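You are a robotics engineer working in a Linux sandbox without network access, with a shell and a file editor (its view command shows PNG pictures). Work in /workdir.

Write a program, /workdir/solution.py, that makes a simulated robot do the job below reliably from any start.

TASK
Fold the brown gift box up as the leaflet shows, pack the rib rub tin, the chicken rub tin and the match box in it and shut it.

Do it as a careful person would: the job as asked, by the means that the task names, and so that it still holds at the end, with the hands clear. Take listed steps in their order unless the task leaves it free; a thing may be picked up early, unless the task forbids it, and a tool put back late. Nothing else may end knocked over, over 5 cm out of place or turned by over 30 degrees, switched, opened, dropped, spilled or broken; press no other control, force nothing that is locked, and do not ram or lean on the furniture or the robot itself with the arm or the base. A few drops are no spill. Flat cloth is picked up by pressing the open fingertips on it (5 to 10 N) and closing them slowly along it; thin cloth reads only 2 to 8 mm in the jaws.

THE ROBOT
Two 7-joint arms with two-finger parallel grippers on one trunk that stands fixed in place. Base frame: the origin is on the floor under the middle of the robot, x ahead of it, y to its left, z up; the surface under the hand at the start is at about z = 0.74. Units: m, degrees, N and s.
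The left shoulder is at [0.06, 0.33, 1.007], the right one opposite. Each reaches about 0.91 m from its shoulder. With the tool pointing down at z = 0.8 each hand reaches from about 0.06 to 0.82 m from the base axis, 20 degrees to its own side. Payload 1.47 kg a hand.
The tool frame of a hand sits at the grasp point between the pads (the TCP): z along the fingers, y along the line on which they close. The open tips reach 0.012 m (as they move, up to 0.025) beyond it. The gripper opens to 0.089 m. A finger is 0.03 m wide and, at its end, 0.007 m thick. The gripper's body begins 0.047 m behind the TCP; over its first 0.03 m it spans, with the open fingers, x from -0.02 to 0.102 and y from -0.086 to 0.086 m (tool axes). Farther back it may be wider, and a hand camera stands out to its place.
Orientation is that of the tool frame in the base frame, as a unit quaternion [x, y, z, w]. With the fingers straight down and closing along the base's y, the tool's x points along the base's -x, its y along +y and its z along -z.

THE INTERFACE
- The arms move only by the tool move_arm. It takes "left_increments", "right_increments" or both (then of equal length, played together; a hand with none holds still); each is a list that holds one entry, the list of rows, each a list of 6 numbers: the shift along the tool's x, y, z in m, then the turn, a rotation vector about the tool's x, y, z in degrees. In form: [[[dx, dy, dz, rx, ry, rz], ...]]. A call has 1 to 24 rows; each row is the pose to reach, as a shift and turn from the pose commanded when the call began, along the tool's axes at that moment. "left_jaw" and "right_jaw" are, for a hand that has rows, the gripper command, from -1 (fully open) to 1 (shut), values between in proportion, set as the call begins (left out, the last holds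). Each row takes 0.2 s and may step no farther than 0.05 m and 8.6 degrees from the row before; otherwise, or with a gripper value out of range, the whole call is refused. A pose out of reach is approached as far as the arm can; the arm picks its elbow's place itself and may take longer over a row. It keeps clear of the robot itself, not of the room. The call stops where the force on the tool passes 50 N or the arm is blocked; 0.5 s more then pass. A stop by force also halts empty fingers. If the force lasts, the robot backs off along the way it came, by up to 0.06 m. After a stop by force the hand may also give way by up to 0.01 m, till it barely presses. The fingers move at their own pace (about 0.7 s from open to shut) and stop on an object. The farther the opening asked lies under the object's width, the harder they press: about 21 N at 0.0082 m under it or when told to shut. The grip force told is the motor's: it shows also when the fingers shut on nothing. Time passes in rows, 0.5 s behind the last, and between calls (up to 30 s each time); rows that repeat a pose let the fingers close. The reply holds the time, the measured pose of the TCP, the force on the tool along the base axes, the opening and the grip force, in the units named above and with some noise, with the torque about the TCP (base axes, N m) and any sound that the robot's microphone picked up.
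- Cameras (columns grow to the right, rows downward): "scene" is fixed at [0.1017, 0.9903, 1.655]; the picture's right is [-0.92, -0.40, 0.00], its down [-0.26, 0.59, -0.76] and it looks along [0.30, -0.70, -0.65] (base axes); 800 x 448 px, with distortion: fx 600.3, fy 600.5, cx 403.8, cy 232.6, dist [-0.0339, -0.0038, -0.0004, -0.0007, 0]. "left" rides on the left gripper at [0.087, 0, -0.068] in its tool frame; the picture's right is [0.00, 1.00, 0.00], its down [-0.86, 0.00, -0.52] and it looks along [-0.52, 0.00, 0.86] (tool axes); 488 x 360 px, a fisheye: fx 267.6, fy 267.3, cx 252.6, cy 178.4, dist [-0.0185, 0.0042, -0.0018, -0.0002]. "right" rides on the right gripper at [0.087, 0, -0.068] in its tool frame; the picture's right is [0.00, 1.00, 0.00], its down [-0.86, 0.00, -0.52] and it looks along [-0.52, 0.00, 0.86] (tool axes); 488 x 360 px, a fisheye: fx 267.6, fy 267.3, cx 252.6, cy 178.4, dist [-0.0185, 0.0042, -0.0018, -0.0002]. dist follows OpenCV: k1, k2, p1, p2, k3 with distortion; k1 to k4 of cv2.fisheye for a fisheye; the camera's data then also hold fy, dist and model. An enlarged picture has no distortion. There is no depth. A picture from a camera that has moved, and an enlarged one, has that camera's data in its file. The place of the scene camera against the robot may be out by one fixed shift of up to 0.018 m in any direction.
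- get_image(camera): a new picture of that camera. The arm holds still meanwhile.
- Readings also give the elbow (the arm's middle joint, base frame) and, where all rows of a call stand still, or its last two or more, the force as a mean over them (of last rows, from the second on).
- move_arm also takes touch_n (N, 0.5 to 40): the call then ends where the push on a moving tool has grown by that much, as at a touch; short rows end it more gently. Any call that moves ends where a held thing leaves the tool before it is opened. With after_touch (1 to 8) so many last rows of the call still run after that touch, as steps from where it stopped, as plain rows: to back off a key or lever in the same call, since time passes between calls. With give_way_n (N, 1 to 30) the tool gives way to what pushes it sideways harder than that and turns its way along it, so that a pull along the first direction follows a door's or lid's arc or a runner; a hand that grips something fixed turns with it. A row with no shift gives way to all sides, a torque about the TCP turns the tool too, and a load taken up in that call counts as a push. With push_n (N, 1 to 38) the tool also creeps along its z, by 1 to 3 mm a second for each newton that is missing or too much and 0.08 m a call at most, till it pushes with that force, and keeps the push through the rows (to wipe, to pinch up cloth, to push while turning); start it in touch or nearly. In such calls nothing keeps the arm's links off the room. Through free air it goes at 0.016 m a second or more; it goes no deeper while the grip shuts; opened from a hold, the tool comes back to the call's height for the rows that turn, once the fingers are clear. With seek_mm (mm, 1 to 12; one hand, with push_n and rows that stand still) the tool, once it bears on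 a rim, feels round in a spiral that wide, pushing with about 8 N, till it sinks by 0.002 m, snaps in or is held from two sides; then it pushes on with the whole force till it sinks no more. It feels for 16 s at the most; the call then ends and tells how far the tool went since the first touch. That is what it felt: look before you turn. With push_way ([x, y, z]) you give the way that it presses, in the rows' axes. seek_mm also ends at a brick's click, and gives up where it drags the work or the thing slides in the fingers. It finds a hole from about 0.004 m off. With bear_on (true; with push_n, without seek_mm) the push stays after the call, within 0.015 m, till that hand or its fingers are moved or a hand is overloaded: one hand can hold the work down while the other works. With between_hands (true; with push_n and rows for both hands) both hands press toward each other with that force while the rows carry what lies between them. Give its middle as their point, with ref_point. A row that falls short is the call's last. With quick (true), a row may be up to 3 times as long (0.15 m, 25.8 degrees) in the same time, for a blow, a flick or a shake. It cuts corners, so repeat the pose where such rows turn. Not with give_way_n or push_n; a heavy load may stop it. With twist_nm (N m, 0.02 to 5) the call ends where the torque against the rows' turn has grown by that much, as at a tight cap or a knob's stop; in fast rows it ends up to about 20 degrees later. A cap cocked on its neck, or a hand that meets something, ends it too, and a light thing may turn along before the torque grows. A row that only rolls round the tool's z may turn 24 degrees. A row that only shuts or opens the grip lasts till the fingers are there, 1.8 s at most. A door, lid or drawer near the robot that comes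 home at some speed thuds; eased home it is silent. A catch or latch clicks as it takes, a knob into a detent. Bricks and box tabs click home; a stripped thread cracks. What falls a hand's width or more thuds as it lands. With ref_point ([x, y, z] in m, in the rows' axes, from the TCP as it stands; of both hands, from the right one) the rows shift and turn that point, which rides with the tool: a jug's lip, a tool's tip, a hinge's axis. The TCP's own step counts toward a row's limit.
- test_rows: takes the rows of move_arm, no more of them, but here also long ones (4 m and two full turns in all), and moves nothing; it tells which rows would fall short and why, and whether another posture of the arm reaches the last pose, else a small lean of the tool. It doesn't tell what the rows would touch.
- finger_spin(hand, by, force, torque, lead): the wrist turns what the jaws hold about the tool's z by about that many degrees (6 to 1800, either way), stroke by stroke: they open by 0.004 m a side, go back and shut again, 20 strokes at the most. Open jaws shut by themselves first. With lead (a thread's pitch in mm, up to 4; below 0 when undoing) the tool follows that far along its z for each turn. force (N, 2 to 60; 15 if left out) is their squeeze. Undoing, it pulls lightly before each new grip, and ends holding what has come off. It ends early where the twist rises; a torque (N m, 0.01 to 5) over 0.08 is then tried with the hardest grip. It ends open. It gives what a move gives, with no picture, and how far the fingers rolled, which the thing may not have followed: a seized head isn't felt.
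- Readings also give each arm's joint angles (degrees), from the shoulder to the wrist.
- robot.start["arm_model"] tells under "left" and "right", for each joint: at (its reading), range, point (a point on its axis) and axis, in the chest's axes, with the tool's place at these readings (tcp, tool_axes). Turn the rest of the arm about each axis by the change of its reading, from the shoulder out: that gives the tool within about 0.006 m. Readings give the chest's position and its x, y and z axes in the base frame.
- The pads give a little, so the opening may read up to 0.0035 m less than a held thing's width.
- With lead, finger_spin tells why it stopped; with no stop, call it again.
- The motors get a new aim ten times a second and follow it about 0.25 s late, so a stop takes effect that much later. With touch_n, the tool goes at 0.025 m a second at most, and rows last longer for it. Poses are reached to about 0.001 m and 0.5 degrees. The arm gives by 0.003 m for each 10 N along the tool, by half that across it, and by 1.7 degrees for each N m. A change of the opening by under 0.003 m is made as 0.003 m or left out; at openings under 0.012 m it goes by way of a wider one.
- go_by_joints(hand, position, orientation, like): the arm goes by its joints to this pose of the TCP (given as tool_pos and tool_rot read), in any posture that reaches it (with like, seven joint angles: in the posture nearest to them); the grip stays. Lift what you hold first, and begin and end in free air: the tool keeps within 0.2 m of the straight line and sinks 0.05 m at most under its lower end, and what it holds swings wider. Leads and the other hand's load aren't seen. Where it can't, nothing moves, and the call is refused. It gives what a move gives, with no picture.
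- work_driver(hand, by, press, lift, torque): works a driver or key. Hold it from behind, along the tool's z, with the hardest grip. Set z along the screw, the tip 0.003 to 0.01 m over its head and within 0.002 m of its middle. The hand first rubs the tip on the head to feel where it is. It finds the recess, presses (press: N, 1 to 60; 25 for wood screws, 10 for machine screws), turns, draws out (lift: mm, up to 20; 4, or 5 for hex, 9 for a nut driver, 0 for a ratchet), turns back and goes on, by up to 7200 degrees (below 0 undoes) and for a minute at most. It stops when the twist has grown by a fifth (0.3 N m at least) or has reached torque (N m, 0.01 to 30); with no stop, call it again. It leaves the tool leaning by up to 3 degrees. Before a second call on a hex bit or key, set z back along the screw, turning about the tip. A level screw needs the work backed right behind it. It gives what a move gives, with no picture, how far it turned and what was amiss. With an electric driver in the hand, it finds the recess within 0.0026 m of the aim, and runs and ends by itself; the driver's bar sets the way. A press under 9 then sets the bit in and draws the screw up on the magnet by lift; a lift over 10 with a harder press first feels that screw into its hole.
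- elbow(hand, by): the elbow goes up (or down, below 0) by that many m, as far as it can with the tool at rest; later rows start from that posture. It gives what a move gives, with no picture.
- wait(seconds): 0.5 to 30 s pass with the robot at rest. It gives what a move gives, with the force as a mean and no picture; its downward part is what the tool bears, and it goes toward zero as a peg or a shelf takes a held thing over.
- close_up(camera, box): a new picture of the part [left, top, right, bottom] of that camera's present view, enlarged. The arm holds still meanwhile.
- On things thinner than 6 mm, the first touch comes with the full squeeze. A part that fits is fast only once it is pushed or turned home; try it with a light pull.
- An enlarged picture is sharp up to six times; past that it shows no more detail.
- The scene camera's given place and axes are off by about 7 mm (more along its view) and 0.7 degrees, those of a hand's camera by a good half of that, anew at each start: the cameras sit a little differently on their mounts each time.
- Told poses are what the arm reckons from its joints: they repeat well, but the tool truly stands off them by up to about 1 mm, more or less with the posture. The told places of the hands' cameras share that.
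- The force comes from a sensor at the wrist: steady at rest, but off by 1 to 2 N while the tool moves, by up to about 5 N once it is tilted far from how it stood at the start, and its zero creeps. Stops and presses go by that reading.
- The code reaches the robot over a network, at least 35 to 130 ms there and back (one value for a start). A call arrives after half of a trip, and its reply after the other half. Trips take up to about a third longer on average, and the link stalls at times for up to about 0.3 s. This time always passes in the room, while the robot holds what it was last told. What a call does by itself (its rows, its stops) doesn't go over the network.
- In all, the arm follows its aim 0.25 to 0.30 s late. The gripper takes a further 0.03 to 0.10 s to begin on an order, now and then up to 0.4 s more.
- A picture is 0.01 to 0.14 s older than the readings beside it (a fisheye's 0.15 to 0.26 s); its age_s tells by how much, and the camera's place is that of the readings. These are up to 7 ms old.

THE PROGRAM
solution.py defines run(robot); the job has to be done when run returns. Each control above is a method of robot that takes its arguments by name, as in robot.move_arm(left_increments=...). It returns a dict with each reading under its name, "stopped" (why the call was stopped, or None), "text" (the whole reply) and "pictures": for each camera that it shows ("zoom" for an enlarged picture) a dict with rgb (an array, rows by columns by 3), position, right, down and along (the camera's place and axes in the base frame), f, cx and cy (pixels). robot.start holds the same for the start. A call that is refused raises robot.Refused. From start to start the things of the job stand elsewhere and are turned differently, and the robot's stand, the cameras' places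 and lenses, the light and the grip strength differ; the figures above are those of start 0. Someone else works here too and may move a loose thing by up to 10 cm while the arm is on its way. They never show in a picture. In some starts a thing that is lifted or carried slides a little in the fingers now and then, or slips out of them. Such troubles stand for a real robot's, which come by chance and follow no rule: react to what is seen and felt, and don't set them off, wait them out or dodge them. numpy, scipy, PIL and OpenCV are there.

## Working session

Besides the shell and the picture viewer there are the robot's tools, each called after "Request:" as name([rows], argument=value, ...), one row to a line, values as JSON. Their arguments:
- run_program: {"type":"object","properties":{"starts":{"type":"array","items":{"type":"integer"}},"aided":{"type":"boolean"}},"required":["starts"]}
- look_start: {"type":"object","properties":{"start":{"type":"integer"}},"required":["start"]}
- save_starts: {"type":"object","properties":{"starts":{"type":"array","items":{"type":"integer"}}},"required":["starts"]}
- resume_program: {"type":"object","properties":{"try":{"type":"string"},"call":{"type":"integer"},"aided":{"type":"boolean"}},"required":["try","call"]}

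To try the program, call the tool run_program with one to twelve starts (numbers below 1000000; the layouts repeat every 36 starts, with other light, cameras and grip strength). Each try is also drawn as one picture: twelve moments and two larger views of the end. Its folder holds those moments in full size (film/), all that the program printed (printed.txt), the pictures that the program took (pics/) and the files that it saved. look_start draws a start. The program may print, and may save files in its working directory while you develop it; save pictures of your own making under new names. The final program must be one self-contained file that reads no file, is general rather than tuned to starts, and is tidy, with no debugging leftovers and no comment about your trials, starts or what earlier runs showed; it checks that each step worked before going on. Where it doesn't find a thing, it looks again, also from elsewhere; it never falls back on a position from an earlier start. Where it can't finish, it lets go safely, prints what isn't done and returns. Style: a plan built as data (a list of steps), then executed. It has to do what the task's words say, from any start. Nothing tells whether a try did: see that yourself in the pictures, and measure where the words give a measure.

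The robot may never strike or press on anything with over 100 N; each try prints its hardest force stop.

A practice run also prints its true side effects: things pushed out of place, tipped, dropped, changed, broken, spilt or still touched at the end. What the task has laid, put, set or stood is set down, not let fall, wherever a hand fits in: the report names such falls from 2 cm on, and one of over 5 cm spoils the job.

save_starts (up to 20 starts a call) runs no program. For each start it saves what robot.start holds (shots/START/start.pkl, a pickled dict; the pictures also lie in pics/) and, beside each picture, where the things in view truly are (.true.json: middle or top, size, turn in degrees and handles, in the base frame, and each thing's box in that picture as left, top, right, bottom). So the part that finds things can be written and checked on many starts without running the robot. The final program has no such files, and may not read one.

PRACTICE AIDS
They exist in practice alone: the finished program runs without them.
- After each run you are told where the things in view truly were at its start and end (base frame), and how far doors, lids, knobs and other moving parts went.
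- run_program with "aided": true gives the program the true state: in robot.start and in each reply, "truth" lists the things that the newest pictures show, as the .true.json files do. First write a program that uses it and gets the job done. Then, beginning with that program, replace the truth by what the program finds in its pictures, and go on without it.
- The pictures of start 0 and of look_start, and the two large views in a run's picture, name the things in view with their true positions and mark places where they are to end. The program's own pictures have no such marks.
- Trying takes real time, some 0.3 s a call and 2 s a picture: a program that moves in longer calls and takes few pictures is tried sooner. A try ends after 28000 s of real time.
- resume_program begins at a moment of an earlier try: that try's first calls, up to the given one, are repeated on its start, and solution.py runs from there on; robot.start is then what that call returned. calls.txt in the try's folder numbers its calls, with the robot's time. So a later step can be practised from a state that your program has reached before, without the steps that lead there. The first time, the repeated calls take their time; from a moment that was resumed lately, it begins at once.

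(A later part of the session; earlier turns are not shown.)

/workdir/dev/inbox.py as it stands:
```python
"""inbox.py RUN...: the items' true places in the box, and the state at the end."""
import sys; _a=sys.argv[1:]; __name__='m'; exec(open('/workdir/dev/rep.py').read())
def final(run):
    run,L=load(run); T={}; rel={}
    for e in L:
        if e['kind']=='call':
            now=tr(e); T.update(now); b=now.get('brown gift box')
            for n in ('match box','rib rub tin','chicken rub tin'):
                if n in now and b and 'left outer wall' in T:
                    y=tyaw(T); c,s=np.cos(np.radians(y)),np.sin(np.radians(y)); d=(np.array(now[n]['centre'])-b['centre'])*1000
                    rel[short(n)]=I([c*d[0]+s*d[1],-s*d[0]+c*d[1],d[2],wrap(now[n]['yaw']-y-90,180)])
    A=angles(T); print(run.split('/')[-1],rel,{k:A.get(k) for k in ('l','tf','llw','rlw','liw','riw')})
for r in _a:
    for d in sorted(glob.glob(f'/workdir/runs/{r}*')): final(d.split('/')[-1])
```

Request:
run_program(starts=[2,19,23,30], aided=true)

```text
start 2: the program ran to its end; ended at 533 s after 310 calls; force stops 1, the hardest at 50 N; side effects: none; picture: runs/037_start2/film.png
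truly, at the start (base frame, m): brown gift box middle [0.535, -0.001, 0.741], turned -152.0 degrees; rib rub tin middle [0.447, -0.421, 0.748], turned 140.0 degrees; brown gift box inside top [0.537, -0.004, 0.743], turned -152.0 degrees; chicken rub tin middle [0.661, -0.411, 0.748], turned 159.0 degrees; match box middle [0.428, 0.262, 0.748], turned 93.0 degrees; brown gift box front wall middle [0.488, 0.09, 0.741], turned to 0.0 degrees (shut 90.0, open 0.0); brown gift box right lid wing middle [0.521, -0.24, 0.741], turned to 0.0 degrees (shut 90.0, open 0.0); brown gift box right front ear middle [0.369, 0.027, 0.741], turned to -0.0 degrees (shut 90.0, open 0.0); brown gift box right back ear middle [0.463, -0.153, 0.741], turned to 0.0 degrees (shut 90.0, open 0.0); brown gift box left front ear middle [0.608, 0.152, 0.741], turned to -0.0 degrees (shut 90.0, open 0.0); brown gift box right outer wall middle [0.407, -0.068, 0.741], turned to 0.0 degrees (shut 90.0, open 0.0); brown gift box left outer wall middle [0.664, 0.067, 0.741], turned to 0.0 degrees (shut 90.0, open 0.0); brown gift box right inner wall middle [0.337, -0.105, 0.741], turned to 0.0 degrees (shut 90.0, open 0.0); brown gift box back wall middle [0.583, -0.092, 0.741], turned to -0.0 degrees (shut 90.0, open 0.0); brown gift box right wall top middle [0.372, -0.087, 0.741], turned to 0.0 degrees (shut 90.0, open 0.0); brown gift box left wall top middle [0.699, 0.086, 0.741], turned to 0.0 degrees (shut 90.0, open 0.0)
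truly, at the end (base frame, m): brown gift box left wall top middle [0.495, 0.105, 0.815], turned to 88.0 degrees (shut 90.0, open 0.0); brown gift box right wall top middle [0.5, -0.106, 0.815], turned to 88.0 degrees (shut 90.0, open 0.0); brown gift box left lid wing middle [0.496, 0.097, 0.786], turned to 89.2 degrees (shut 90.0, open 0.0); brown gift box right lid wing middle [0.5, -0.098, 0.786], turned to 89.2 degrees (shut 90.0, open 0.0); brown gift box left outer wall middle [0.495, 0.108, 0.778], turned to 89.6 degrees (shut 90.0, open 0.0); brown gift box right outer wall middle [0.5, -0.109, 0.778], turned to 89.6 degrees (shut 90.0, open 0.0); brown gift box lid middle [0.498, 0.0, 0.813], turned to 90.1 degrees (shut 90.0, open 0.0); brown gift box tuck flap middle [0.434, -0.002, 0.779], turned to 89.6 degrees (shut 90.0, open 0.0); brown gift box front wall middle [0.431, -0.002, 0.778], turned to 89.2 degrees (shut 90.0, open 0.0); brown gift box back wall middle [0.564, 0.001, 0.778], turned to 91.0 degrees (shut 90.0, open 0.0)
truly, parts that move: brown gift box front wall turns from 90 (shut) to 0 (open) degrees: 0 at the start, 0 to 89.5 on the way, 89.2 at the end; brown gift box right lid wing turns from 90 (shut) to 0 (open) degrees: 0 at the start, 0 to 166.5 on the way, 89.2 at the end; brown gift box right front ear turns from 90 (shut) to 0 (open) degrees: -0 at the start, -1 to 168 on the way, 89.6 at the end; brown gift box right back ear turns from 90 (shut) to 0 (open) degrees: 0 at the start, -1 to 162.8 on the way, 89.6 at the end; brown gift box left front ear turns from 90 (shut) to 0 (open) degrees: -0 at the start, -1 to 172 on the way, 89.6 at the end; brown gift box right outer wall turns from 90 (shut) to 0 (open) degrees: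 0 at the start, 0 to 90.3 on the way, 89.6 at the end; brown gift box left outer wall turns from 90 (shut) to 0 (open) degrees: 0 at the start, 0 to 90.3 on the way, 89.6 at the end; brown gift box right inner wall turns from 90 (shut) to 0 (open) degrees: 0 at the start, 0 to 108.8 on the way, 91.4 at the end
Could not raise the front wall: the arm was stopped in row 18 (right hand): the force on the tool passed its limit at 50 N (the readings are from after the stop); the commanded pose is now the measured one.
end 532.3

start 19: the program ran to its end; ended at 663 s after 397 calls; force stops 2, the hardest at 50 N; side effects: none; picture: runs/037_start19/film.png
truly, at the start (base frame, m): brown gift box middle [0.669, -0.027, 0.741], turned 51.0 degrees; rib rub tin middle [0.474, -0.326, 0.748], turned 133.0 degrees; brown gift box inside top [0.666, -0.025, 0.743], turned 51.0 degrees; chicken rub tin middle [0.701, -0.397, 0.748], turned 96.0 degrees; match box middle [0.729, 0.322, 0.748], turned -70.0 degrees; brown gift box lid middle [0.51, 0.101, 0.741], turned to -0.0 degrees (shut 90.0, open 0.0); brown gift box tuck flap middle [0.434, 0.162, 0.741], turned to -0.0 degrees (shut 90.0, open 0.0); brown gift box left lid wing middle [0.431, 0.004, 0.741], turned to 0.0 degrees (shut 90.0, open 0.0); brown gift box back wall middle [0.589, 0.037, 0.741], turned to -0.0 degrees (shut 90.0, open 0.0); brown gift box right lid wing middle [0.587, 0.198, 0.741], turned to 0.0 degrees (shut 90.0, open 0.0); brown gift box left back ear middle [0.505, -0.069, 0.741], turned to 0.0 degrees (shut 90.0, open 0.0); brown gift box left inner wall middle [0.529, -0.202, 0.741], turned to 0.0 degrees (shut 90.0, open 0.0); brown gift box right back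 ear middle [0.675, 0.142, 0.741], turned to 0.0 degrees (shut 90.0, open 0.0); brown gift box left wall top middle [0.553, -0.171, 0.741], turned to 0.0 degrees (shut 90.0, open 0.0); brown gift box left outer wall middle [0.578, -0.14, 0.741], turned to 0.0 degrees (shut 90.0, open 0.0); brown gift box right outer wall middle [0.76, 0.085, 0.741], turned to 0.0 degrees (shut 90.0, open 0.0)
truly, at the end (base frame, m): brown gift box right wall top middle [0.521, -0.107, 0.815], turned to 85.1 degrees (shut 90.0, open 0.0); brown gift box left wall top middle [0.52, 0.103, 0.815], turned to 86.2 degrees (shut 90.0, open 0.0); brown gift box right lid wing middle [0.521, -0.099, 0.786], turned to 89.2 degrees (shut 90.0, open 0.0); brown gift box left lid wing middle [0.52, 0.095, 0.786], turned to 89.2 degrees (shut 90.0, open 0.0); brown gift box right outer wall middle [0.521, -0.111, 0.778], turned to 89.6 degrees (shut 90.0, open 0.0); brown gift box left outer wall middle [0.52, 0.106, 0.778], turned to 89.6 degrees (shut 90.0, open 0.0); brown gift box right inner wall middle [0.521, -0.103, 0.779], turned to 94.3 degrees (shut 90.0, open 0.0); brown gift box left inner wall middle [0.52, 0.099, 0.779], turned to 93.2 degrees (shut 90.0, open 0.0); brown gift box lid middle [0.521, -0.002, 0.813], turned to 90.0 degrees (shut 90.0, open 0.0); brown gift box tuck flap middle [0.456, -0.002, 0.779], turned to 89.6 degrees (shut 90.0, open 0.0); brown gift box front wall middle [0.453, -0.002, 0.778], turned to 89.2 degrees (shut 90.0, open 0.0); brown gift box back wall middle [0.586, -0.002, 0.778], turned to 91.0 degrees (shut 90.0, open 0.0)
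truly, parts that move: brown gift box lid turns from 90 (shut) to 0 (open) degrees: -0 at the start, -6 to 90 on the way, 90 at the end; brown gift box tuck flap turns from 90 (shut) to 0 (open) degrees: -0 at the start, -0.8 to 106.4 on the way, 89.6 at the end; brown gift box left lid wing turns from 90 (shut) to 0 (open) degrees: 0 at the start, -0.4 to 164.2 on the way, 89.2 at the end; brown gift box back wall turns from 90 (shut) to 0 (open) degrees: -0 at the start, -0.2 to 91.1 on the way, 91 at the end; brown gift box right lid wing turns from 90 (shut) to 0 (open) degrees: 0 at the start, 0 to 164.8 on the way, 89.2 at the end; brown gift box left back ear turns from 90 (shut) to 0 (open) degrees: 0 at the start, -4.6 to 167.6 on the way, 89.6 at the end; brown gift box left inner wall turns from 90 (shut) to 0 (open) degrees: 0 at the start, -0.1 to 108.8 on the way, 93.2 at the end; brown gift box right back ear turns from 90 (shut) to 0 (open) degrees: 0 at the start, -1.1 to 163.7 on the way, 89.6 at the end
solution.py:931: RuntimeWarning: divide by zero encountered in scalar divide
  share = min(1, 0.12 / np.linalg.norm(shift))
Could not raise the front wall: the arm was stopped in row 9 (left hand): the force on the tool passed its limit at 50 N (the readings are from after the stop); the commanded pose is now the measured one.
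Could not raise the front wall: the arm was stopped in row 12 (left hand): the force on the tool passed its limit at 50 N (the readings are from after the stop); the commanded pose is now the measured one.
Could not raise the back wall: the left hand did not get hold of the lid's wing.
end 662.8

start 23: the program ran to its end; ended at 176 s after 130 calls; force stops 3, the hardest at 50 N; side effects: none; picture: runs/037_start23/film.png
truly, at the start (base frame, m): brown gift box middle [0.551, 0.004, 0.741], turned 137.0 degrees; rib rub tin middle [0.335, -0.396, 0.748], turned 179.0 degrees; brown gift box inside top [0.548, 0.001, 0.743], turned 137.0 degrees; chicken rub tin middle [0.619, -0.294, 0.748], turned -10.0 degrees; match box middle [0.414, 0.338, 0.748], turned -72.0 degrees; brown gift box left lid wing middle [0.501, -0.231, 0.741], turned to 0.0 degrees (shut 90.0, open 0.0); brown gift box right outer wall middle [0.445, 0.103, 0.741], turned to 0.0 degrees (shut 90.0, open 0.0); brown gift box right wall top middle [0.416, 0.131, 0.741], turned to 0.0 degrees (shut 90.0, open 0.0); brown gift box tuck flap middle [0.344, -0.216, 0.741], turned to -0.0 degrees (shut 90.0, open 0.0); brown gift box right inner wall middle [0.388, 0.157, 0.741], turned to 0.0 degrees (shut 90.0, open 0.0); brown gift box right front ear middle [0.522, 0.171, 0.741], turned to -0.0 degrees (shut 90.0, open 0.0); brown gift box left back ear middle [0.58, -0.163, 0.741], turned to 0.0 degrees (shut 90.0, open 0.0); brown gift box lid middle [0.411, -0.145, 0.741], turned to 0.0 degrees (shut 90.0, open 0.0); brown gift box right back ear middle [0.383, 0.022, 0.741], turned to 0.0 degrees (shut 90.0, open 0.0); brown gift box front wall middle [0.621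, 0.079, 0.741], turned to 0.0 degrees (shut 90.0, open 0.0); brown gift box back wall middle [0.48, -0.071, 0.741], turned to -0.0 degrees (shut 90.0, open 0.0)
truly, at the end (base frame, m): brown gift box middle [0.374, 0.044, 0.741], turned -122.0 degrees; rib rub tin middle [0.335, -0.396, 0.748], turned 179.0 degrees; brown gift box inside top [0.377, 0.042, 0.743], turned -122.0 degrees; chicken rub tin middle [0.577, -0.4, 0.748], turned -10.0 degrees; match box middle [0.472, 0.404, 0.748], turned -72.0 degrees; brown gift box left inner wall middle [0.493, 0.234, 0.742], turned to 0.0 degrees (shut 90.0, open 0.0); brown gift box left wall top middle [0.472, 0.201, 0.742], turned to 0.0 degrees (shut 90.0, open 0.0); brown gift box right lid wing middle [0.481, -0.171, 0.742], turned to 0.8 degrees (shut 90.0, open 0.0); brown gift box left outer wall middle [0.451, 0.167, 0.742], turned to 0.0 degrees (shut 90.0, open 0.0); brown gift box left front ear middle [0.359, 0.212, 0.742], turned to 0.0 degrees (shut 90.0, open 0.0); brown gift box right back ear middle [0.388, -0.124, 0.741], turned to -0.0 degrees (shut 90.0, open 0.0); brown gift box left back ear middle [0.531, 0.104, 0.742], turned to 0.3 degrees (shut 90.0, open 0.0); brown gift box lid middle [0.547, -0.065, 0.741], turned to 0.0 degrees (shut 90.0, open 0.0); brown gift box tuck flap middle [0.63, -0.116, 0.742], turned to 0.3 degrees (shut 90.0, open 0.0); brown gift box front wall middle [0.286, 0.099, 0.742], turned to 0.1 degrees (shut 90.0, open 0.0); brown gift box right inner wall middle [0.255, -0.146, 0.742], turned to -0.0 degrees (shut 90.0, open 0.0)
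truly, parts that move: brown gift box left lid wing turns from 90 (shut) to 0 (open) degrees: 0 at the start, 0 to 0.6 on the way, 0.6 at the end; brown gift box right outer wall turns from 90 (shut) to 0 (open) degrees: 0 at the start, 0 to 0 on the way, 0 at the end; brown gift box right wall top turns from 90 (shut) to 0 (open) degrees: 0 at the start, 0 to 0.7 on the way, 0.4 at the end; brown gift box tuck flap turns from 90 (shut) to 0 (open) degrees: -0 at the start, -0 to 0.3 on the way, 0.3 at the end; brown gift box right inner wall turns from 90 (shut) to 0 (open) degrees: 0 at the start, 0 to 0 on the way, -0 at the end; brown gift box right front ear turns from 90 (shut) to 0 (open) degrees: -0 at the start, -0 to -0 on the way, 0 at the end; brown gift box left back ear turns from 90 (shut) to 0 (open) degrees: 0 at the start, 0 to 0.3 on the way, 0.3 at the end; brown gift box lid turns from 90 (shut) to 0 (open) degrees: 0 at the start, 0 to 0 on the way, 0 at the end
Could not raise the front wall: the arm was stopped in row 4 (right hand): the force on the tool passed its limit at 50 N (the readings are from after the stop); the commanded pose is now the measured one.
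Could not raise the front wall: the arm was stopped in row 6 (right hand): the force on the tool passed its limit at 50 N (the readings are from after the stop); the commanded pose is now the measured one.
Could not raise the front wall: the arm was stopped in row 8 (right hand): the force on the tool passed its limit at 50 N (the readings are from after the stop); the commanded pose is now the measured one.
GAVE UP at 2

start 30: the program ran to its end; ended at 156 s after 114 calls; force stops 0; side effects: none; picture: runs/037_start30/film.png
truly, at the start (base frame, m): brown gift box middle [0.421, 0.055, 0.741], turned -128.0 degrees; rib rub tin middle [0.488, -0.408, 0.748], turned 164.0 degrees; brown gift box inside top [0.424, 0.053, 0.743], turned -128.0 degrees; chicken rub tin middle [0.314, -0.27, 0.748], turned 10.0 degrees; match box middle [0.361, 0.353, 0.748], turned -9.0 degrees; brown gift box right back ear middle [0.418, -0.114, 0.741], turned to 0.0 degrees (shut 90.0, open 0.0); brown gift box right lid wing middle [0.507, -0.169, 0.741], turned to 0.0 degrees (shut 90.0, open 0.0); brown gift box left outer wall middle [0.509, 0.17, 0.741], turned to 0.0 degrees (shut 90.0, open 0.0); brown gift box left front ear middle [0.423, 0.224, 0.741], turned to -0.0 degrees (shut 90.0, open 0.0); brown gift box front wall middle [0.339, 0.118, 0.741], turned to 0.0 degrees (shut 90.0, open 0.0); brown gift box left wall top middle [0.534, 0.201, 0.741], turned to 0.0 degrees (shut 90.0, open 0.0); brown gift box right inner wall middle [0.284, -0.122, 0.741], turned to 0.0 degrees (shut 90.0, open 0.0); brown gift box right wall top middle [0.308, -0.091, 0.741], turned to 0.0 degrees (shut 90.0, open 0.0); brown gift box left back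 ear middle [0.584, 0.1, 0.741], turned to 0.0 degrees (shut 90.0, open 0.0); brown gift box back wall middle [0.502, -0.008, 0.741], turned to -0.0 degrees (shut 90.0, open 0.0); brown gift box left inner wall middle [0.558, 0.232, 0.741], turned to 0.0 degrees (shut 90.0, open 0.0)
truly, at the end (base frame, m): brown gift box middle [0.32, 0.118, 0.741], turned -88.0 degrees; rib rub tin middle [0.488, -0.408, 0.748], turned 164.0 degrees; brown gift box inside top [0.324, 0.118, 0.743], turned -88.0 degrees; chicken rub tin middle [0.312, -0.34, 0.748], turned 10.0 degrees; match box middle [0.361, 0.464, 0.748], turned -9.0 degrees; brown gift box left lid wing middle [0.522, 0.249, 0.742], turned to 0.0 degrees (shut 90.0, open 0.0); brown gift box left back ear middle [0.418, 0.256, 0.742], turned to 0.0 degrees (shut 90.0, open 0.0); brown gift box lid middle [0.525, 0.124, 0.742], turned to -0.0 degrees (shut 90.0, open 0.0); brown gift box back wall middle [0.424, 0.121, 0.742], turned to 0.0 degrees (shut 90.0, open 0.0); brown gift box left outer wall middle [0.316, 0.263, 0.742], turned to 0.0 degrees (shut 90.0, open 0.0); brown gift box left wall top middle [0.315, 0.303, 0.742], turned to 0.7 degrees (shut 90.0, open 0.0); brown gift box left inner wall middle [0.314, 0.342, 0.742], turned to -0.0 degrees (shut 90.0, open 0.0); brown gift box tuck flap middle [0.623, 0.127, 0.741], turned to 0.0 degrees (shut 90.0, open 0.0); brown gift box right inner wall middle [0.327, -0.106, 0.742], turned to 0.0 degrees (shut 90.0, open 0.0); brown gift box right wall top middle [0.326, -0.067, 0.742], turned to 0.1 degrees (shut 90.0, open 0.0); brown gift box right back ear middle [0.426, -0.014, 0.742], turned to 0.1 degrees (shut 90.0, open 0.0)
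truly, parts that move: brown gift box right back ear turns from 90 (shut) to 0 (open) degrees: 0 at the start, 0 to 0.1 on the way, 0.1 at the end; brown gift box right lid wing turns from 90 (shut) to 0 (open) degrees: 0 at the start, 0 to 0 on the way, 0 at the end; brown gift box left outer wall turns from 90 (shut) to 0 (open) degrees: 0 at the start, 0 to 0 on the way, 0 at the end; brown gift box left front ear turns from 90 (shut) to 0 (open) degrees: -0 at the start, -0 to -0 on the way, 0 at the end; brown gift box front wall turns from 90 (shut) to 0 (open) degrees: 0 at the start, 0 to 0.1 on the way, 0.1 at the end; brown gift box left wall top turns from 90 (shut) to 0 (open) degrees: 0 at the start, 0 to 0.7 on the way, 0.7 at the end; brown gift box right inner wall turns from 90 (shut) to 0 (open) degrees: 0 at the start, 0 to 0 on the way, 0 at the end; brown gift box right wall top turns from 90 (shut) to 0 (open) degrees: 0 at the start, 0 to 0.1 on the way, 0.1 at the end
Could not raise the front wall: the arm was stopped in row 5 (right hand): the arm was blocked (arm near the robot's body); the commanded pose is now the measured one.
Could not raise the front wall: the right hand did not get hold of the front wall.
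Could not raise the front wall: the arm was stopped in row 5 (right hand): the arm was blocked (arm near the robot's body); the commanded pose is now the measured one.
GAVE UP at 2
```

```bash
cd /workdir && for s in 2 19; do python3 dev/rep.py 037_start$s | cut -c1-190; done; python3 dev/inbox.py 037
```

```text
/workdir/runs/037_start2
## 0 find the box and the things to pack t=0 n=0
  #18 rrt [144, 0] at [447, -418] err [0, 3] -0
  #18 crt [119, 0] at [658, -408] err [-3, 3] 0
  #18 mb [236, 0] at [427, 261] err [-1, -1] 0
## 1 make room for the folding t=15 n=18
  #21 mb [41, 0] at [427, 260] err [-1, -2] 0
## 2 raise the front wall t=34 n=29
  #34 look 377/0 at [535, 0] -152 err [0, 1] -0.2  | 
  #43 look 358/0 at [447, 44] -127 err [0, -1] -0.2  | 
  #47 66s stroke:951 l e=[15, 7, 4] 0.6 F=[0, 0, 0] o=0.0 r e=[-7, -5, 3] 0.2 F=[0, 0, 2] o=0.0 row 18 (right hand): the force on the tool passed its limit | 
  #53 look 460/0 x3 at [429, 14] -99 err [0, 0] 0.1  | 
  #58 look 368/0 at [429, 14] -99 err [0, 0] 0.0  | 
  #67 look 371/0 at [422, 82] -92 err [0, 0] 0.1  | 
  #75 110s draw_back:815 l e=[-2, -118, -73] 0.1 F=[0, 0, 0] o=79.6 q=[16, 11, 10, 130, 3, 49, 22] row 2 (left hand): the held thing left the tool; the comman | fw=53
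  #82 look 314/0 at [424, 79] -91 err [0, 1] -0.1  | fw=69
## 3 raise the back wall t=127 n=84
## 4 fold the left back ear in t=160 n=95
  #98 look 243/1 at [497, -2] -90 err [-1, -2] -0.2 fr+3 | bw=75
  #106 look 288/0 at [497, 0] -89 err [-1, 0] 0.9 fr+3 | bw=65 lbe=85
## 5 fold the left front ear in t=175 n=106
  #114 look 313/1 at [496, 0] -89 err [-2, 0] 0.0 fr+4 | lfe=90
## 6 fold the right front ear in t=192 n=114
  #124 214s draw_back:815 r e=[0, 3, 6] 1.0 F=[0, 0, 0] o=30.8 q=[16, -16, 1, 135, 0, 60, -74]  | lbe=90 fw=88 bw=86
  #128 look 208/0 at [497, -2] -89 err [0, -1] -0.2  | 
  #136 look 273/0 at [495, -1] -90 err [-1, 0] 1.5  | rfe=86
## 7 fold the right back ear in t=236 n=136
  #144 look 281/0 at [497, -1] -89 err [0, 0] -1.6  | rbe=84
## 8 roll the right side wall in t=251 n=144
## 9 roll the left side wall in t=274 n=156
  #163 look 184/2 at [495, 0] -88 err [0, 0] 0.3  | rbe=90 row=90 rwt=88 riw=92 rfe=90 lbe=85
## 10 pack the match box t=308 n=175
  #182 look 449/0 at [494, 1] -89 err [-1, 1] 0.1  | bw=89 low=90 lwt=88 liw=91 lbe=90
  #185 mb [46, 0] at [427, 427] err [-1, -2] 0
  #192 look 310/0 at [495, 3] -89 err [0, 3] -0.2 fl-3 | 
  #192 in hand 31/3 moved [0, 0, 0] err [-2, 1, -1] tilt 0
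  #204 look 447/0 at [495, 0] -89 err [0, 0] 0.1  | 
  #204 mb packed [-67, 7] true [-68, 7, 10, -1]
/workdir/runs/037_start19
## 0 find the box and the things to pack t=0 n=0
  #18 rrt [167, 0] at [474, -326] err [0, 0] -0
  #18 crt [140, 0] at [700, -397] err [-1, 0] -0
  #18 mb [166, 0] at [727, 321] err [-2, -1] 0
## 1 make room for the folding t=15 n=18
  #21 rrt [36, 0] at [473, -325] err [-1, 1] -0
  #32 mb [45, 0] at [728, 321] err [-1, -1] 0
## 2 raise the front wall t=52 n=40
  #45 look 420/0 at [669, -27] 51 err [0, 0] -0.0  | 
  #54 look 363/0 at [640, -62] 30 err [0, 0] -12.2  | 
  #63 look 386/0 at [620, -67] 14 err [0, 0] -7.2  | 
  #72 look 373/0 at [600, -67] -2 err [-1, 1] -0.0  | 
  #81 look 346/0 x3 at [588, -64] -15 err [-1, 0] 0.0  | 
  #90 look 329/0 at [569, -55] -34 err [-1, 0] -0.1  | 
  #94 144s stroke:951 l e=[-52, 6, 3] 0.3 F=[1, 1, 2] o=0.0 r e=[97, -21, 3] 1.2 F=[0, 0, 2] o=0.0 row 9 (left hand): the force on the tool passed its limit a | 
  #100 look 497/0 at [559, -47] -43 err [-1, 0] 0.0  | 
  #105 look 374/0 at [559, -47] -43 err [-1, 0] 0.0  | 
  #109 167s stroke:951 l e=[-40, 12, 3] 0.1 F=[0, 1, 3] o=0.0 r e=[69, -20, 2] 0.9 F=[0, -1, 2] o=0.0 row 12 (left hand): the force on the tool passed its limit  | 
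  #115 look 496/0 at [543, -40] -58 err [0, -1] -0.2  | 
  #120 look 361/0 at [543, -39] -58 err [0, 0] -0.2  | 
  #129 look 394/0 at [534, 33] -86 err [-1, 0] -0.0  | 
  #138 look 390/0 at [530, 54] -89 err [0, 0] 0.1  | 
  #146 226s draw_back:815 l e=[-1, -145, -70] 0.0 F=[0, 0, 0] o=79.2 q=[20, 28, 4, 104, 3, 58, 23] row 2 (left hand): the held thing left the tool; the comman | fw=54
  #149 235s raise_front:985 r e=[75, 2, -12] 64.1 F=[2, 0, 3] o=2.7 q=[16, 78, 36, 30, -11, 115, -54]  | fw=135
  #150 236s raise_front:986 r e=[75, 2, -11] 64.2 F=[-1, 1, 0] o=20.4 q=[17, 79, 36, 29, -11, 116, -54]  | fw=126
  #153 look 389/0 at [531, 49] -89 err [-1, -1] 0.0 fr-29 | 
  #154 239s raise_front:987 r e=[42, 5, -16] 38.9 F=[-1, 0, 0] o=20.4 q=[19, 81, 34, 23, -9, 119, -55]  | 
  #155 240s raise_front:988 r e=[43, 6, -16] 38.7 F=[-1, 0, -1] o=3.2 q=[19, 81, 34, 23, -9, 119, -55]  | fw=134
## 3 raise the back wall t=240 n=155
  #156 243s raise_back:1031 r e=[77, 6, 8] 38.7 F=[0, 0, -1] o=2.7 q=[0, 31, 32, 100, 4, 64, -57]  | fw=101
  #160 250s draw_back:813 r e=[76, 6, 8] 38.7 F=[0, 0, -1] o=30.8 q=[0, 31, 32, 100, 5, 64, -57]  | fw=75
  #161 253s draw_back:815 l e=[0, 0, 0] 0.1 F=[-1, 1, 0] o=0.0 r e=[167, 8, -4] 38.7 F=[0, 0, -1] o=30.8 q=[-13, 26, 27, 83, 4, 89, -71]  | 
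  #166 look 578/0 x7 at [558, 37] -96 err [-1, 0] 0.0 li-3 | 
  #172 look 355/0 at [559, 36] -96 err [0, -1] -0.0  | 
## 4 fold the left back ear in t=302 n=183
  #186 look 221/0 at [520, -1] -90 err [-1, -2] 0.0  | bw=75 fw=71
  #194 look 259/2 at [520, -2] -90 err [-1, -3] 0.3  | lbe=89 bw=63
## 5 fold the left front ear in t=318 n=194
  #202 look 287/1 at [520, -1] -90 err [-1, -2] 0.1  | lfe=89
## 6 fold the right front ear in t=334 n=202
  #206 346s hold_ears:871 l e=[2, 0, 6] 0.9 F=[-2, 3, 9] o=3.2 q=[-6, 31, 33, 116, -28, 39, -135]  | bw=83
  #216 look 263/1 at [521, -2] -90 err [0, 0] 0.3  | fw=90
  #224 look 300/0 at [520, -2] -90 err [-1, 0] 1.6  | rfe=87
## 7 fold the right back ear in t=379 n=224
  #232 look 319/0 at [521, -1] -90 err [0, 0] -1.7  | rbe=84
## 8 roll the right side wall in t=393 n=232
## 9 roll the left side wall in t=414 n=244
  #251 look 199/0 at [521, -2] -90 err [0, 0] 0.1  | bw=87 rbe=90 riw=94 rwt=86 row=90 rfe=90
## 10 pack the match box t=447 n=263
  #270 look 430/0 at [520, -1] -90 err [0, 0] -0.2  | liw=93 lwt=86 low=90
  #273 mb [41, 0] at [667, 368] err [-1, 0] -0
  #280 look 269/0 at [520, 1] -90 err [0, 2] -0.5  | 
  #280 in hand 28/2 moved [0, 0, 0] err [-1, 0, 0] tilt 0
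  #292 look 432/0 at [521, -1] -90 err [0, 1] -0.1  | 
  #292 mb packed [-66, 3] true [-69, 5, 10, 0]
037_start19 {'mb': [-72, 4, 10, -1], 'rrt': [65, 5, 10, 1], 'crt': [-4, 4, 10, 0]} {'l': 90, 'tf': 90, 'llw': 89, 'rlw': 89, 'liw': 93, 'riw': 94}
037_start2 {'mb': [-71, 6, 10, -1], 'rrt': [66, 5, 10, 1], 'crt': [-2, 4, 10, 1]} {'l': 90, 'tf': 90, 'llw': 89, 'rlw': 89, 'liw': 91, 'riw': 91}
037_start23 {'mb': [-357, -108, 7, -40], 'rrt': [394, 200, 7, 31], 'crt': [269, 407, 7, 22]} {'l': 0, 'tf': 0, 'llw': 1, 'rlw': 1, 'liw': 0, 'riw': 0}
037_start30 {'mb': [-344, 52, 7, -11], 'rrt': [531, 151, 7, -18], 'crt': [458, -23, 7, 8]} {'l': 0, 'tf': 0, 'llw': 0, 'rlw': 0, 'liw': 0, 'riw': 0}Traceback (most recent call last):
  File "/workdir/dev/rep.py", line 21, in <module>
    if a<=step<=b: print(f"## {step} {e['what']} t={e['t']:.0f} n={e['n']}")
       ^^^^^^^^^^
TypeError: '<=' not supported between instances of 'int' and 'dict'
Traceback (most recent call last):
  File "/workdir/dev/rep.py", line 21, in <module>
    if a<=step<=b: print(f"## {step} {e['what']} t={e['t']:.0f} n={e['n']}")
       ^^^^^^^^^^
TypeError: '<=' not supported between instances of 'int' and 'dict'
```

```bash
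cd /workdir && python3 dev/rep.py 037_start23 2 3 -v | grep -E "stroke:93[0-9]|stroke:94|look" | cut -c1-190 | grep -v "F=\[0, 0, 0\].*F=\[0, 0, 0\]" | head -50; python3 dev/rep.py 037_start30 2 3 -v | grep -E "hook|look" | cut -c1-200; grep -n "def stroke" -A20 solution.py | cut -c1-60 | grep arms
```

```text
  #45 look 478/0 at [552, 4] 137 err [1, 0] 0.1  | 
  #46 53s stroke:946 l e=[0, 0, 0] 0.1 F=[1, 0, 1] o=0.0 r e=[0, 0, 0] 0.1 F=[0, -1, 0] o=0.0  | [551, 4, 741] 137.0 
  #47 54s stroke:947 l e=[0, 0, 0] 0.2 F=[0, 0, 1] o=0.0 r e=[0, 0, 0] 0.1 F=[0, -1, 0] o=0.0  | [551, 4, 741] 137.0 
  #48 56s stroke:948 l e=[0, -1, -4] 0.2 F=[-2, 3, 8] o=0.0 r e=[0, 1, -4] 0.3 F=[-2, -4, 8] o=0.0  | [551, 4, 741] 137.0 
  #54 look 402/0 at [444, 67] 158 err [1, 0] 0.1  | 
  #55 68s stroke:946 l e=[0, -1, 0] 0.4 F=[0, 0, 1] o=0.0 r e=[0, 0, 0] 0.4 F=[0, -1, 0] o=0.0  | [443, 67, 742] 158.0 
  #56 69s stroke:947 l e=[0, -1, 1] 0.4 F=[0, 0, 1] o=0.0 r e=[0, 0, 0] 0.3 F=[0, -1, 0] o=0.0  | [443, 67, 742] 158.0 
  #57 70s stroke:948 l e=[0, -2, -4] 0.2 F=[-2, 3, 7] o=0.0 r e=[1, 1, -3] 0.2 F=[-1, -3, 7] o=0.0  | [444, 68, 741] 158.0 
  #63 look 399/0 at [439, 65] 173 err [0, 1] 0.3  | 
  #64 81s stroke:946 l e=[1, 0, 0] 0.5 F=[0, 0, 1] o=0.0 r e=[1, 1, 1] 0.2 F=[0, -1, 0] o=0.0  | [439, 64, 742] 173.0 
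  #65 82s stroke:947 l e=[1, 1, 0] 0.4 F=[0, 0, 1] o=0.0 r e=[0, 0, 1] 0.3 F=[0, -1, 0] o=0.0  | [439, 64, 742] 173.0 
  #66 83s stroke:948 l e=[0, -1, -4] 0.5 F=[-2, 2, 8] o=0.0 r e=[0, 2, -3] 0.1 F=[-3, -3, 8] o=0.0  | [439, 64, 741] 173.0 
  #72 look 372/0 x3 at [427, 64] -173 err [0, 0] 0.3  | 
  #73 94s stroke:946 l e=[-1, 0, 0] 0.4 F=[0, 0, 1] o=0.0 r e=[0, 1, 0] 0.4 F=[0, -1, 0] o=0.0  | [427, 64, 742] -173.0 
  #74 96s stroke:947 l e=[0, 1, 0] 0.4 F=[0, 0, 1] o=0.0 r e=[0, 0, -1] 0.4 F=[0, -1, 0] o=0.0  | [427, 64, 742] -173.0 
  #75 97s stroke:948 l e=[0, -1, -4] 0.4 F=[-2, 3, 8] o=0.0 r e=[0, 2, -3] 0.3 F=[-1, -3, 5] o=0.0  | [427, 64, 741] -173.0 
  #81 look 326/0 x3 at [417, 59] -158 err [0, 0] 0.1  | 
  #82 108s stroke:946 l e=[0, -1, 0] 0.4 F=[0, 0, 1] o=0.0 r e=[0, 0, 0] 0.1 F=[0, -1, 0] o=0.0  | [417, 59, 742] -158.0 
  #83 109s stroke:947 l e=[1, -1, 0] 0.2 F=[1, 0, 1] o=0.0 r e=[0, 0, 0] 0.2 F=[0, -1, 0] o=0.0  | [417, 59, 742] -158.0 
  #84 111s stroke:948 l e=[1, -1, -2] 0.3 F=[-2, 2, 8] o=0.0 r e=[0, 1, -3] 0.2 F=[-3, -3, 8] o=0.0  | [417, 59, 741] -158.0 
  #91 look 484/0 at [415, 58] -156 err [0, 1] 0.3  | 
  #96 look 386/0 at [415, 57] -156 err [0, 0] 0.4  | 
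  #97 129s stroke:946 l e=[1, 1, 0] 0.3 F=[0, 0, 1] o=0.0 r e=[0, 0, 1] 0.2 F=[0, -1, 1] o=0.0  | [415, 57, 742] -156.0 
  #98 130s stroke:947 l e=[0, 0, 0] 0.2 F=[0, 0, 1] o=0.0 r e=[0, 0, 0] 0.2 F=[0, -1, 0] o=0.0  | [415, 57, 742] -156.0 
  #99 131s stroke:948 l e=[1, -1, -4] 0.1 F=[-2, 3, 8] o=0.0 r e=[0, 1, -3] 0.3 F=[-1, -4, 7] o=0.0  | [415, 58, 741] -156.0 
  #106 look 483/0 at [409, 57] -152 err [0, 0] -0.1  | 
  #111 look 386/0 at [409, 57] -152 err [0, 0] -0.0  | 
  #112 149s stroke:946 l e=[0, 0, 0] 0.1 F=[0, 0, 1] o=0.0 r e=[0, 0, 0] 0.1 F=[0, -1, 0] o=0.0  | [409, 57, 742] -152.0 
  #113 150s stroke:947 l e=[0, 0, -1] 0.1 F=[0, 0, 1] o=0.0 r e=[0, 0, -1] 0.2 F=[0, -1, 0] o=0.0  | [409, 57, 742] -152.0 
  #114 152s stroke:948 l e=[0, -1, -4] 0.3 F=[-2, 3, 7] o=0.0 r e=[0, 0, -3] 0.1 F=[-1, -4, 7] o=0.0  | [409, 57, 741] -152.0 
  #120 look 360/0 at [383, 48] -130 err [0, 0] 0.3  | 
  #121 163s stroke:946 l e=[-1, 0, -1] 0.2 F=[0, 0, 1] o=0.0 r e=[0, 0, 0] 0.2 F=[0, -1, 0] o=0.0  | [383, 48, 742] -130.0 
  #122 164s stroke:947 l e=[0, 0, 0] 0.2 F=[0, 0, 1] o=0.0 r e=[-1, -1, 0] 0.2 F=[0, -1, 0] o=0.0  | [383, 48, 742] -130.0 
  #123 165s stroke:948 l e=[0, -2, -4] 0.2 F=[-2, 3, 8] o=0.0 r e=[1, 1, -3] 0.2 F=[-1, -4, 8] o=0.0  | [383, 49, 741] -130.0 
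  #130 look 489/0 at [374, 44] -122 err [0, 0] 0.1  | 
  #45 look 448/0 at [420, 55] -128 err [-1, 0] 0.0  | 
  #54 look 448/0 at [371, 27] -101 err [-1, -1] 0.2  | 
  #63 look 340/0 at [319, 118] -88 err [-1, 0] -0.1  | 
  #64 83s hook_front:1001 l e=[1, -1, 0] 0.3 F=[0, 0, 0] o=80.0  | [320, 118, 742] -88.0 
  #65 86s hook_front:1002 l e=[0, -1, -7] 0.4 F=[-7, 1, 20] o=84.0  | [321, 118, 741] -88.0 
  #66 87s hook_front:1002 l e=[3, -1, 8] 0.7 F=[-4, 1, 20] o=84.0  | [321, 118, 741] -88.0 
  #67 89s hook_front:1003 r e=[0, -1, -1] 0.4 F=[1, 0, 0] o=0.0  | [321, 118, 741] -88.0 
  #68 91s hook_front:1004 r e=[1, 0, 39] 0.3 F=[1, 0, 1] o=57.9 q=[48, 8, 34, 144, -64, 42, 44] row 5 (right hand): the arm was blocked (arm near the robot | [321, 118, 741] -88.0 
  #76 look 458/0 at [320, 118] -88 err [0, 0] -0.2  | 
  #81 look 333/0 at [320, 118] -88 err [0, 0] -0.1  | 
  #82 109s hook_front:1001 l e=[0, 0, 0] 0.2 F=[0, 0, 0] o=80.0  | [320, 118, 742] -88.0 
  #83 112s hook_front:1002 l e=[0, -1, -7] 0.5 F=[-6, 1, 20] o=84.0  | [321, 118, 741] -88.0 
  #84 113s hook_front:1002 l e=[2, -1, 7] 0.8 F=[-4, 2, 20] o=84.5  | [321, 118, 741] -88.0 
  #85 115s hook_front:1003 r e=[-1, 0, 0] 0.2 F=[1, 0, 0] o=86.1  | [321, 118, 741] -88.0 
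  #86 116s hook_front:1004 r e=[-1, 1, 31] 0.1 F=[1, 0, 0] o=57.9 q=[47, 11, 35, 144, -66, 43, 47]  | [321, 118, 741] -88.0 
  #87 119s hook_front:1005 r e=[-1, 0, 31] 0.1 F=[0, 0, 0] o=57.9 q=[44, 0, 35, 145, -55, 41, 33]  | [321, 118, 741] -88.0 
  #88 120s hook_front:1006 r e=[-1, 0, 31] 0.1 F=[0, 0, 0] o=0.0 q=[44, 1, 35, 145, -55, 41, 33]  | [321, 118, 741] -88.0 
  #96 look 436/0 at [320, 118] -88 err [-1, 0] -0.2  | 
  #101 look 333/0 at [320, 118] -88 err [-1, 0] -0.1  | 
  #102 138s hook_front:1001 l e=[0, 0, 0] 0.1 F=[0, 0, -1] o=80.0  | [321, 118, 741] -88.0 
  #103 140s hook_front:1002 l e=[0, -1, -7] 0.6 F=[-7, 1, 20] o=84.0  | [321, 118, 741] -88.0 
  #104 142s hook_front:1002 l e=[3, -1, 7] 1.0 F=[-4, 2, 20] o=84.0  | [321, 118, 741] -88.0 
  #105 144s hook_front:1003 r e=[0, 0, 0] 0.3 F=[1, 0, 0] o=0.0  | [321, 118, 741] -88.0 
  #106 146s hook_front:1004 r e=[1, 1, 41] 0.2 F=[1, 0, 1] o=57.9 q=[46, 9, 37, 144, -64, 43, 44] row 5 (right hand): the arm was blocked (arm near the robot | [321, 118, 741] -88.0 
  #114 look 462/0 at [320, 118] -88 err [0, 0] -0.2  | 
939-        arms, middle = self.arms, self.box.P(0, 55, 0)
946-        arms.move(tips((0, 0.05)), dict.fromkeys(HANDS, 
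947-        arms.move(tips((0, 0.007)), step=0.025)
948-        arms.press(tips(*[(0, 0.007)] * 5), 8)
951-        arms.press({hand: [pose.shifted(arms.aim[hand].p
953-        arms.move(tips((1, 0.03)), step=0.012, free=True
```

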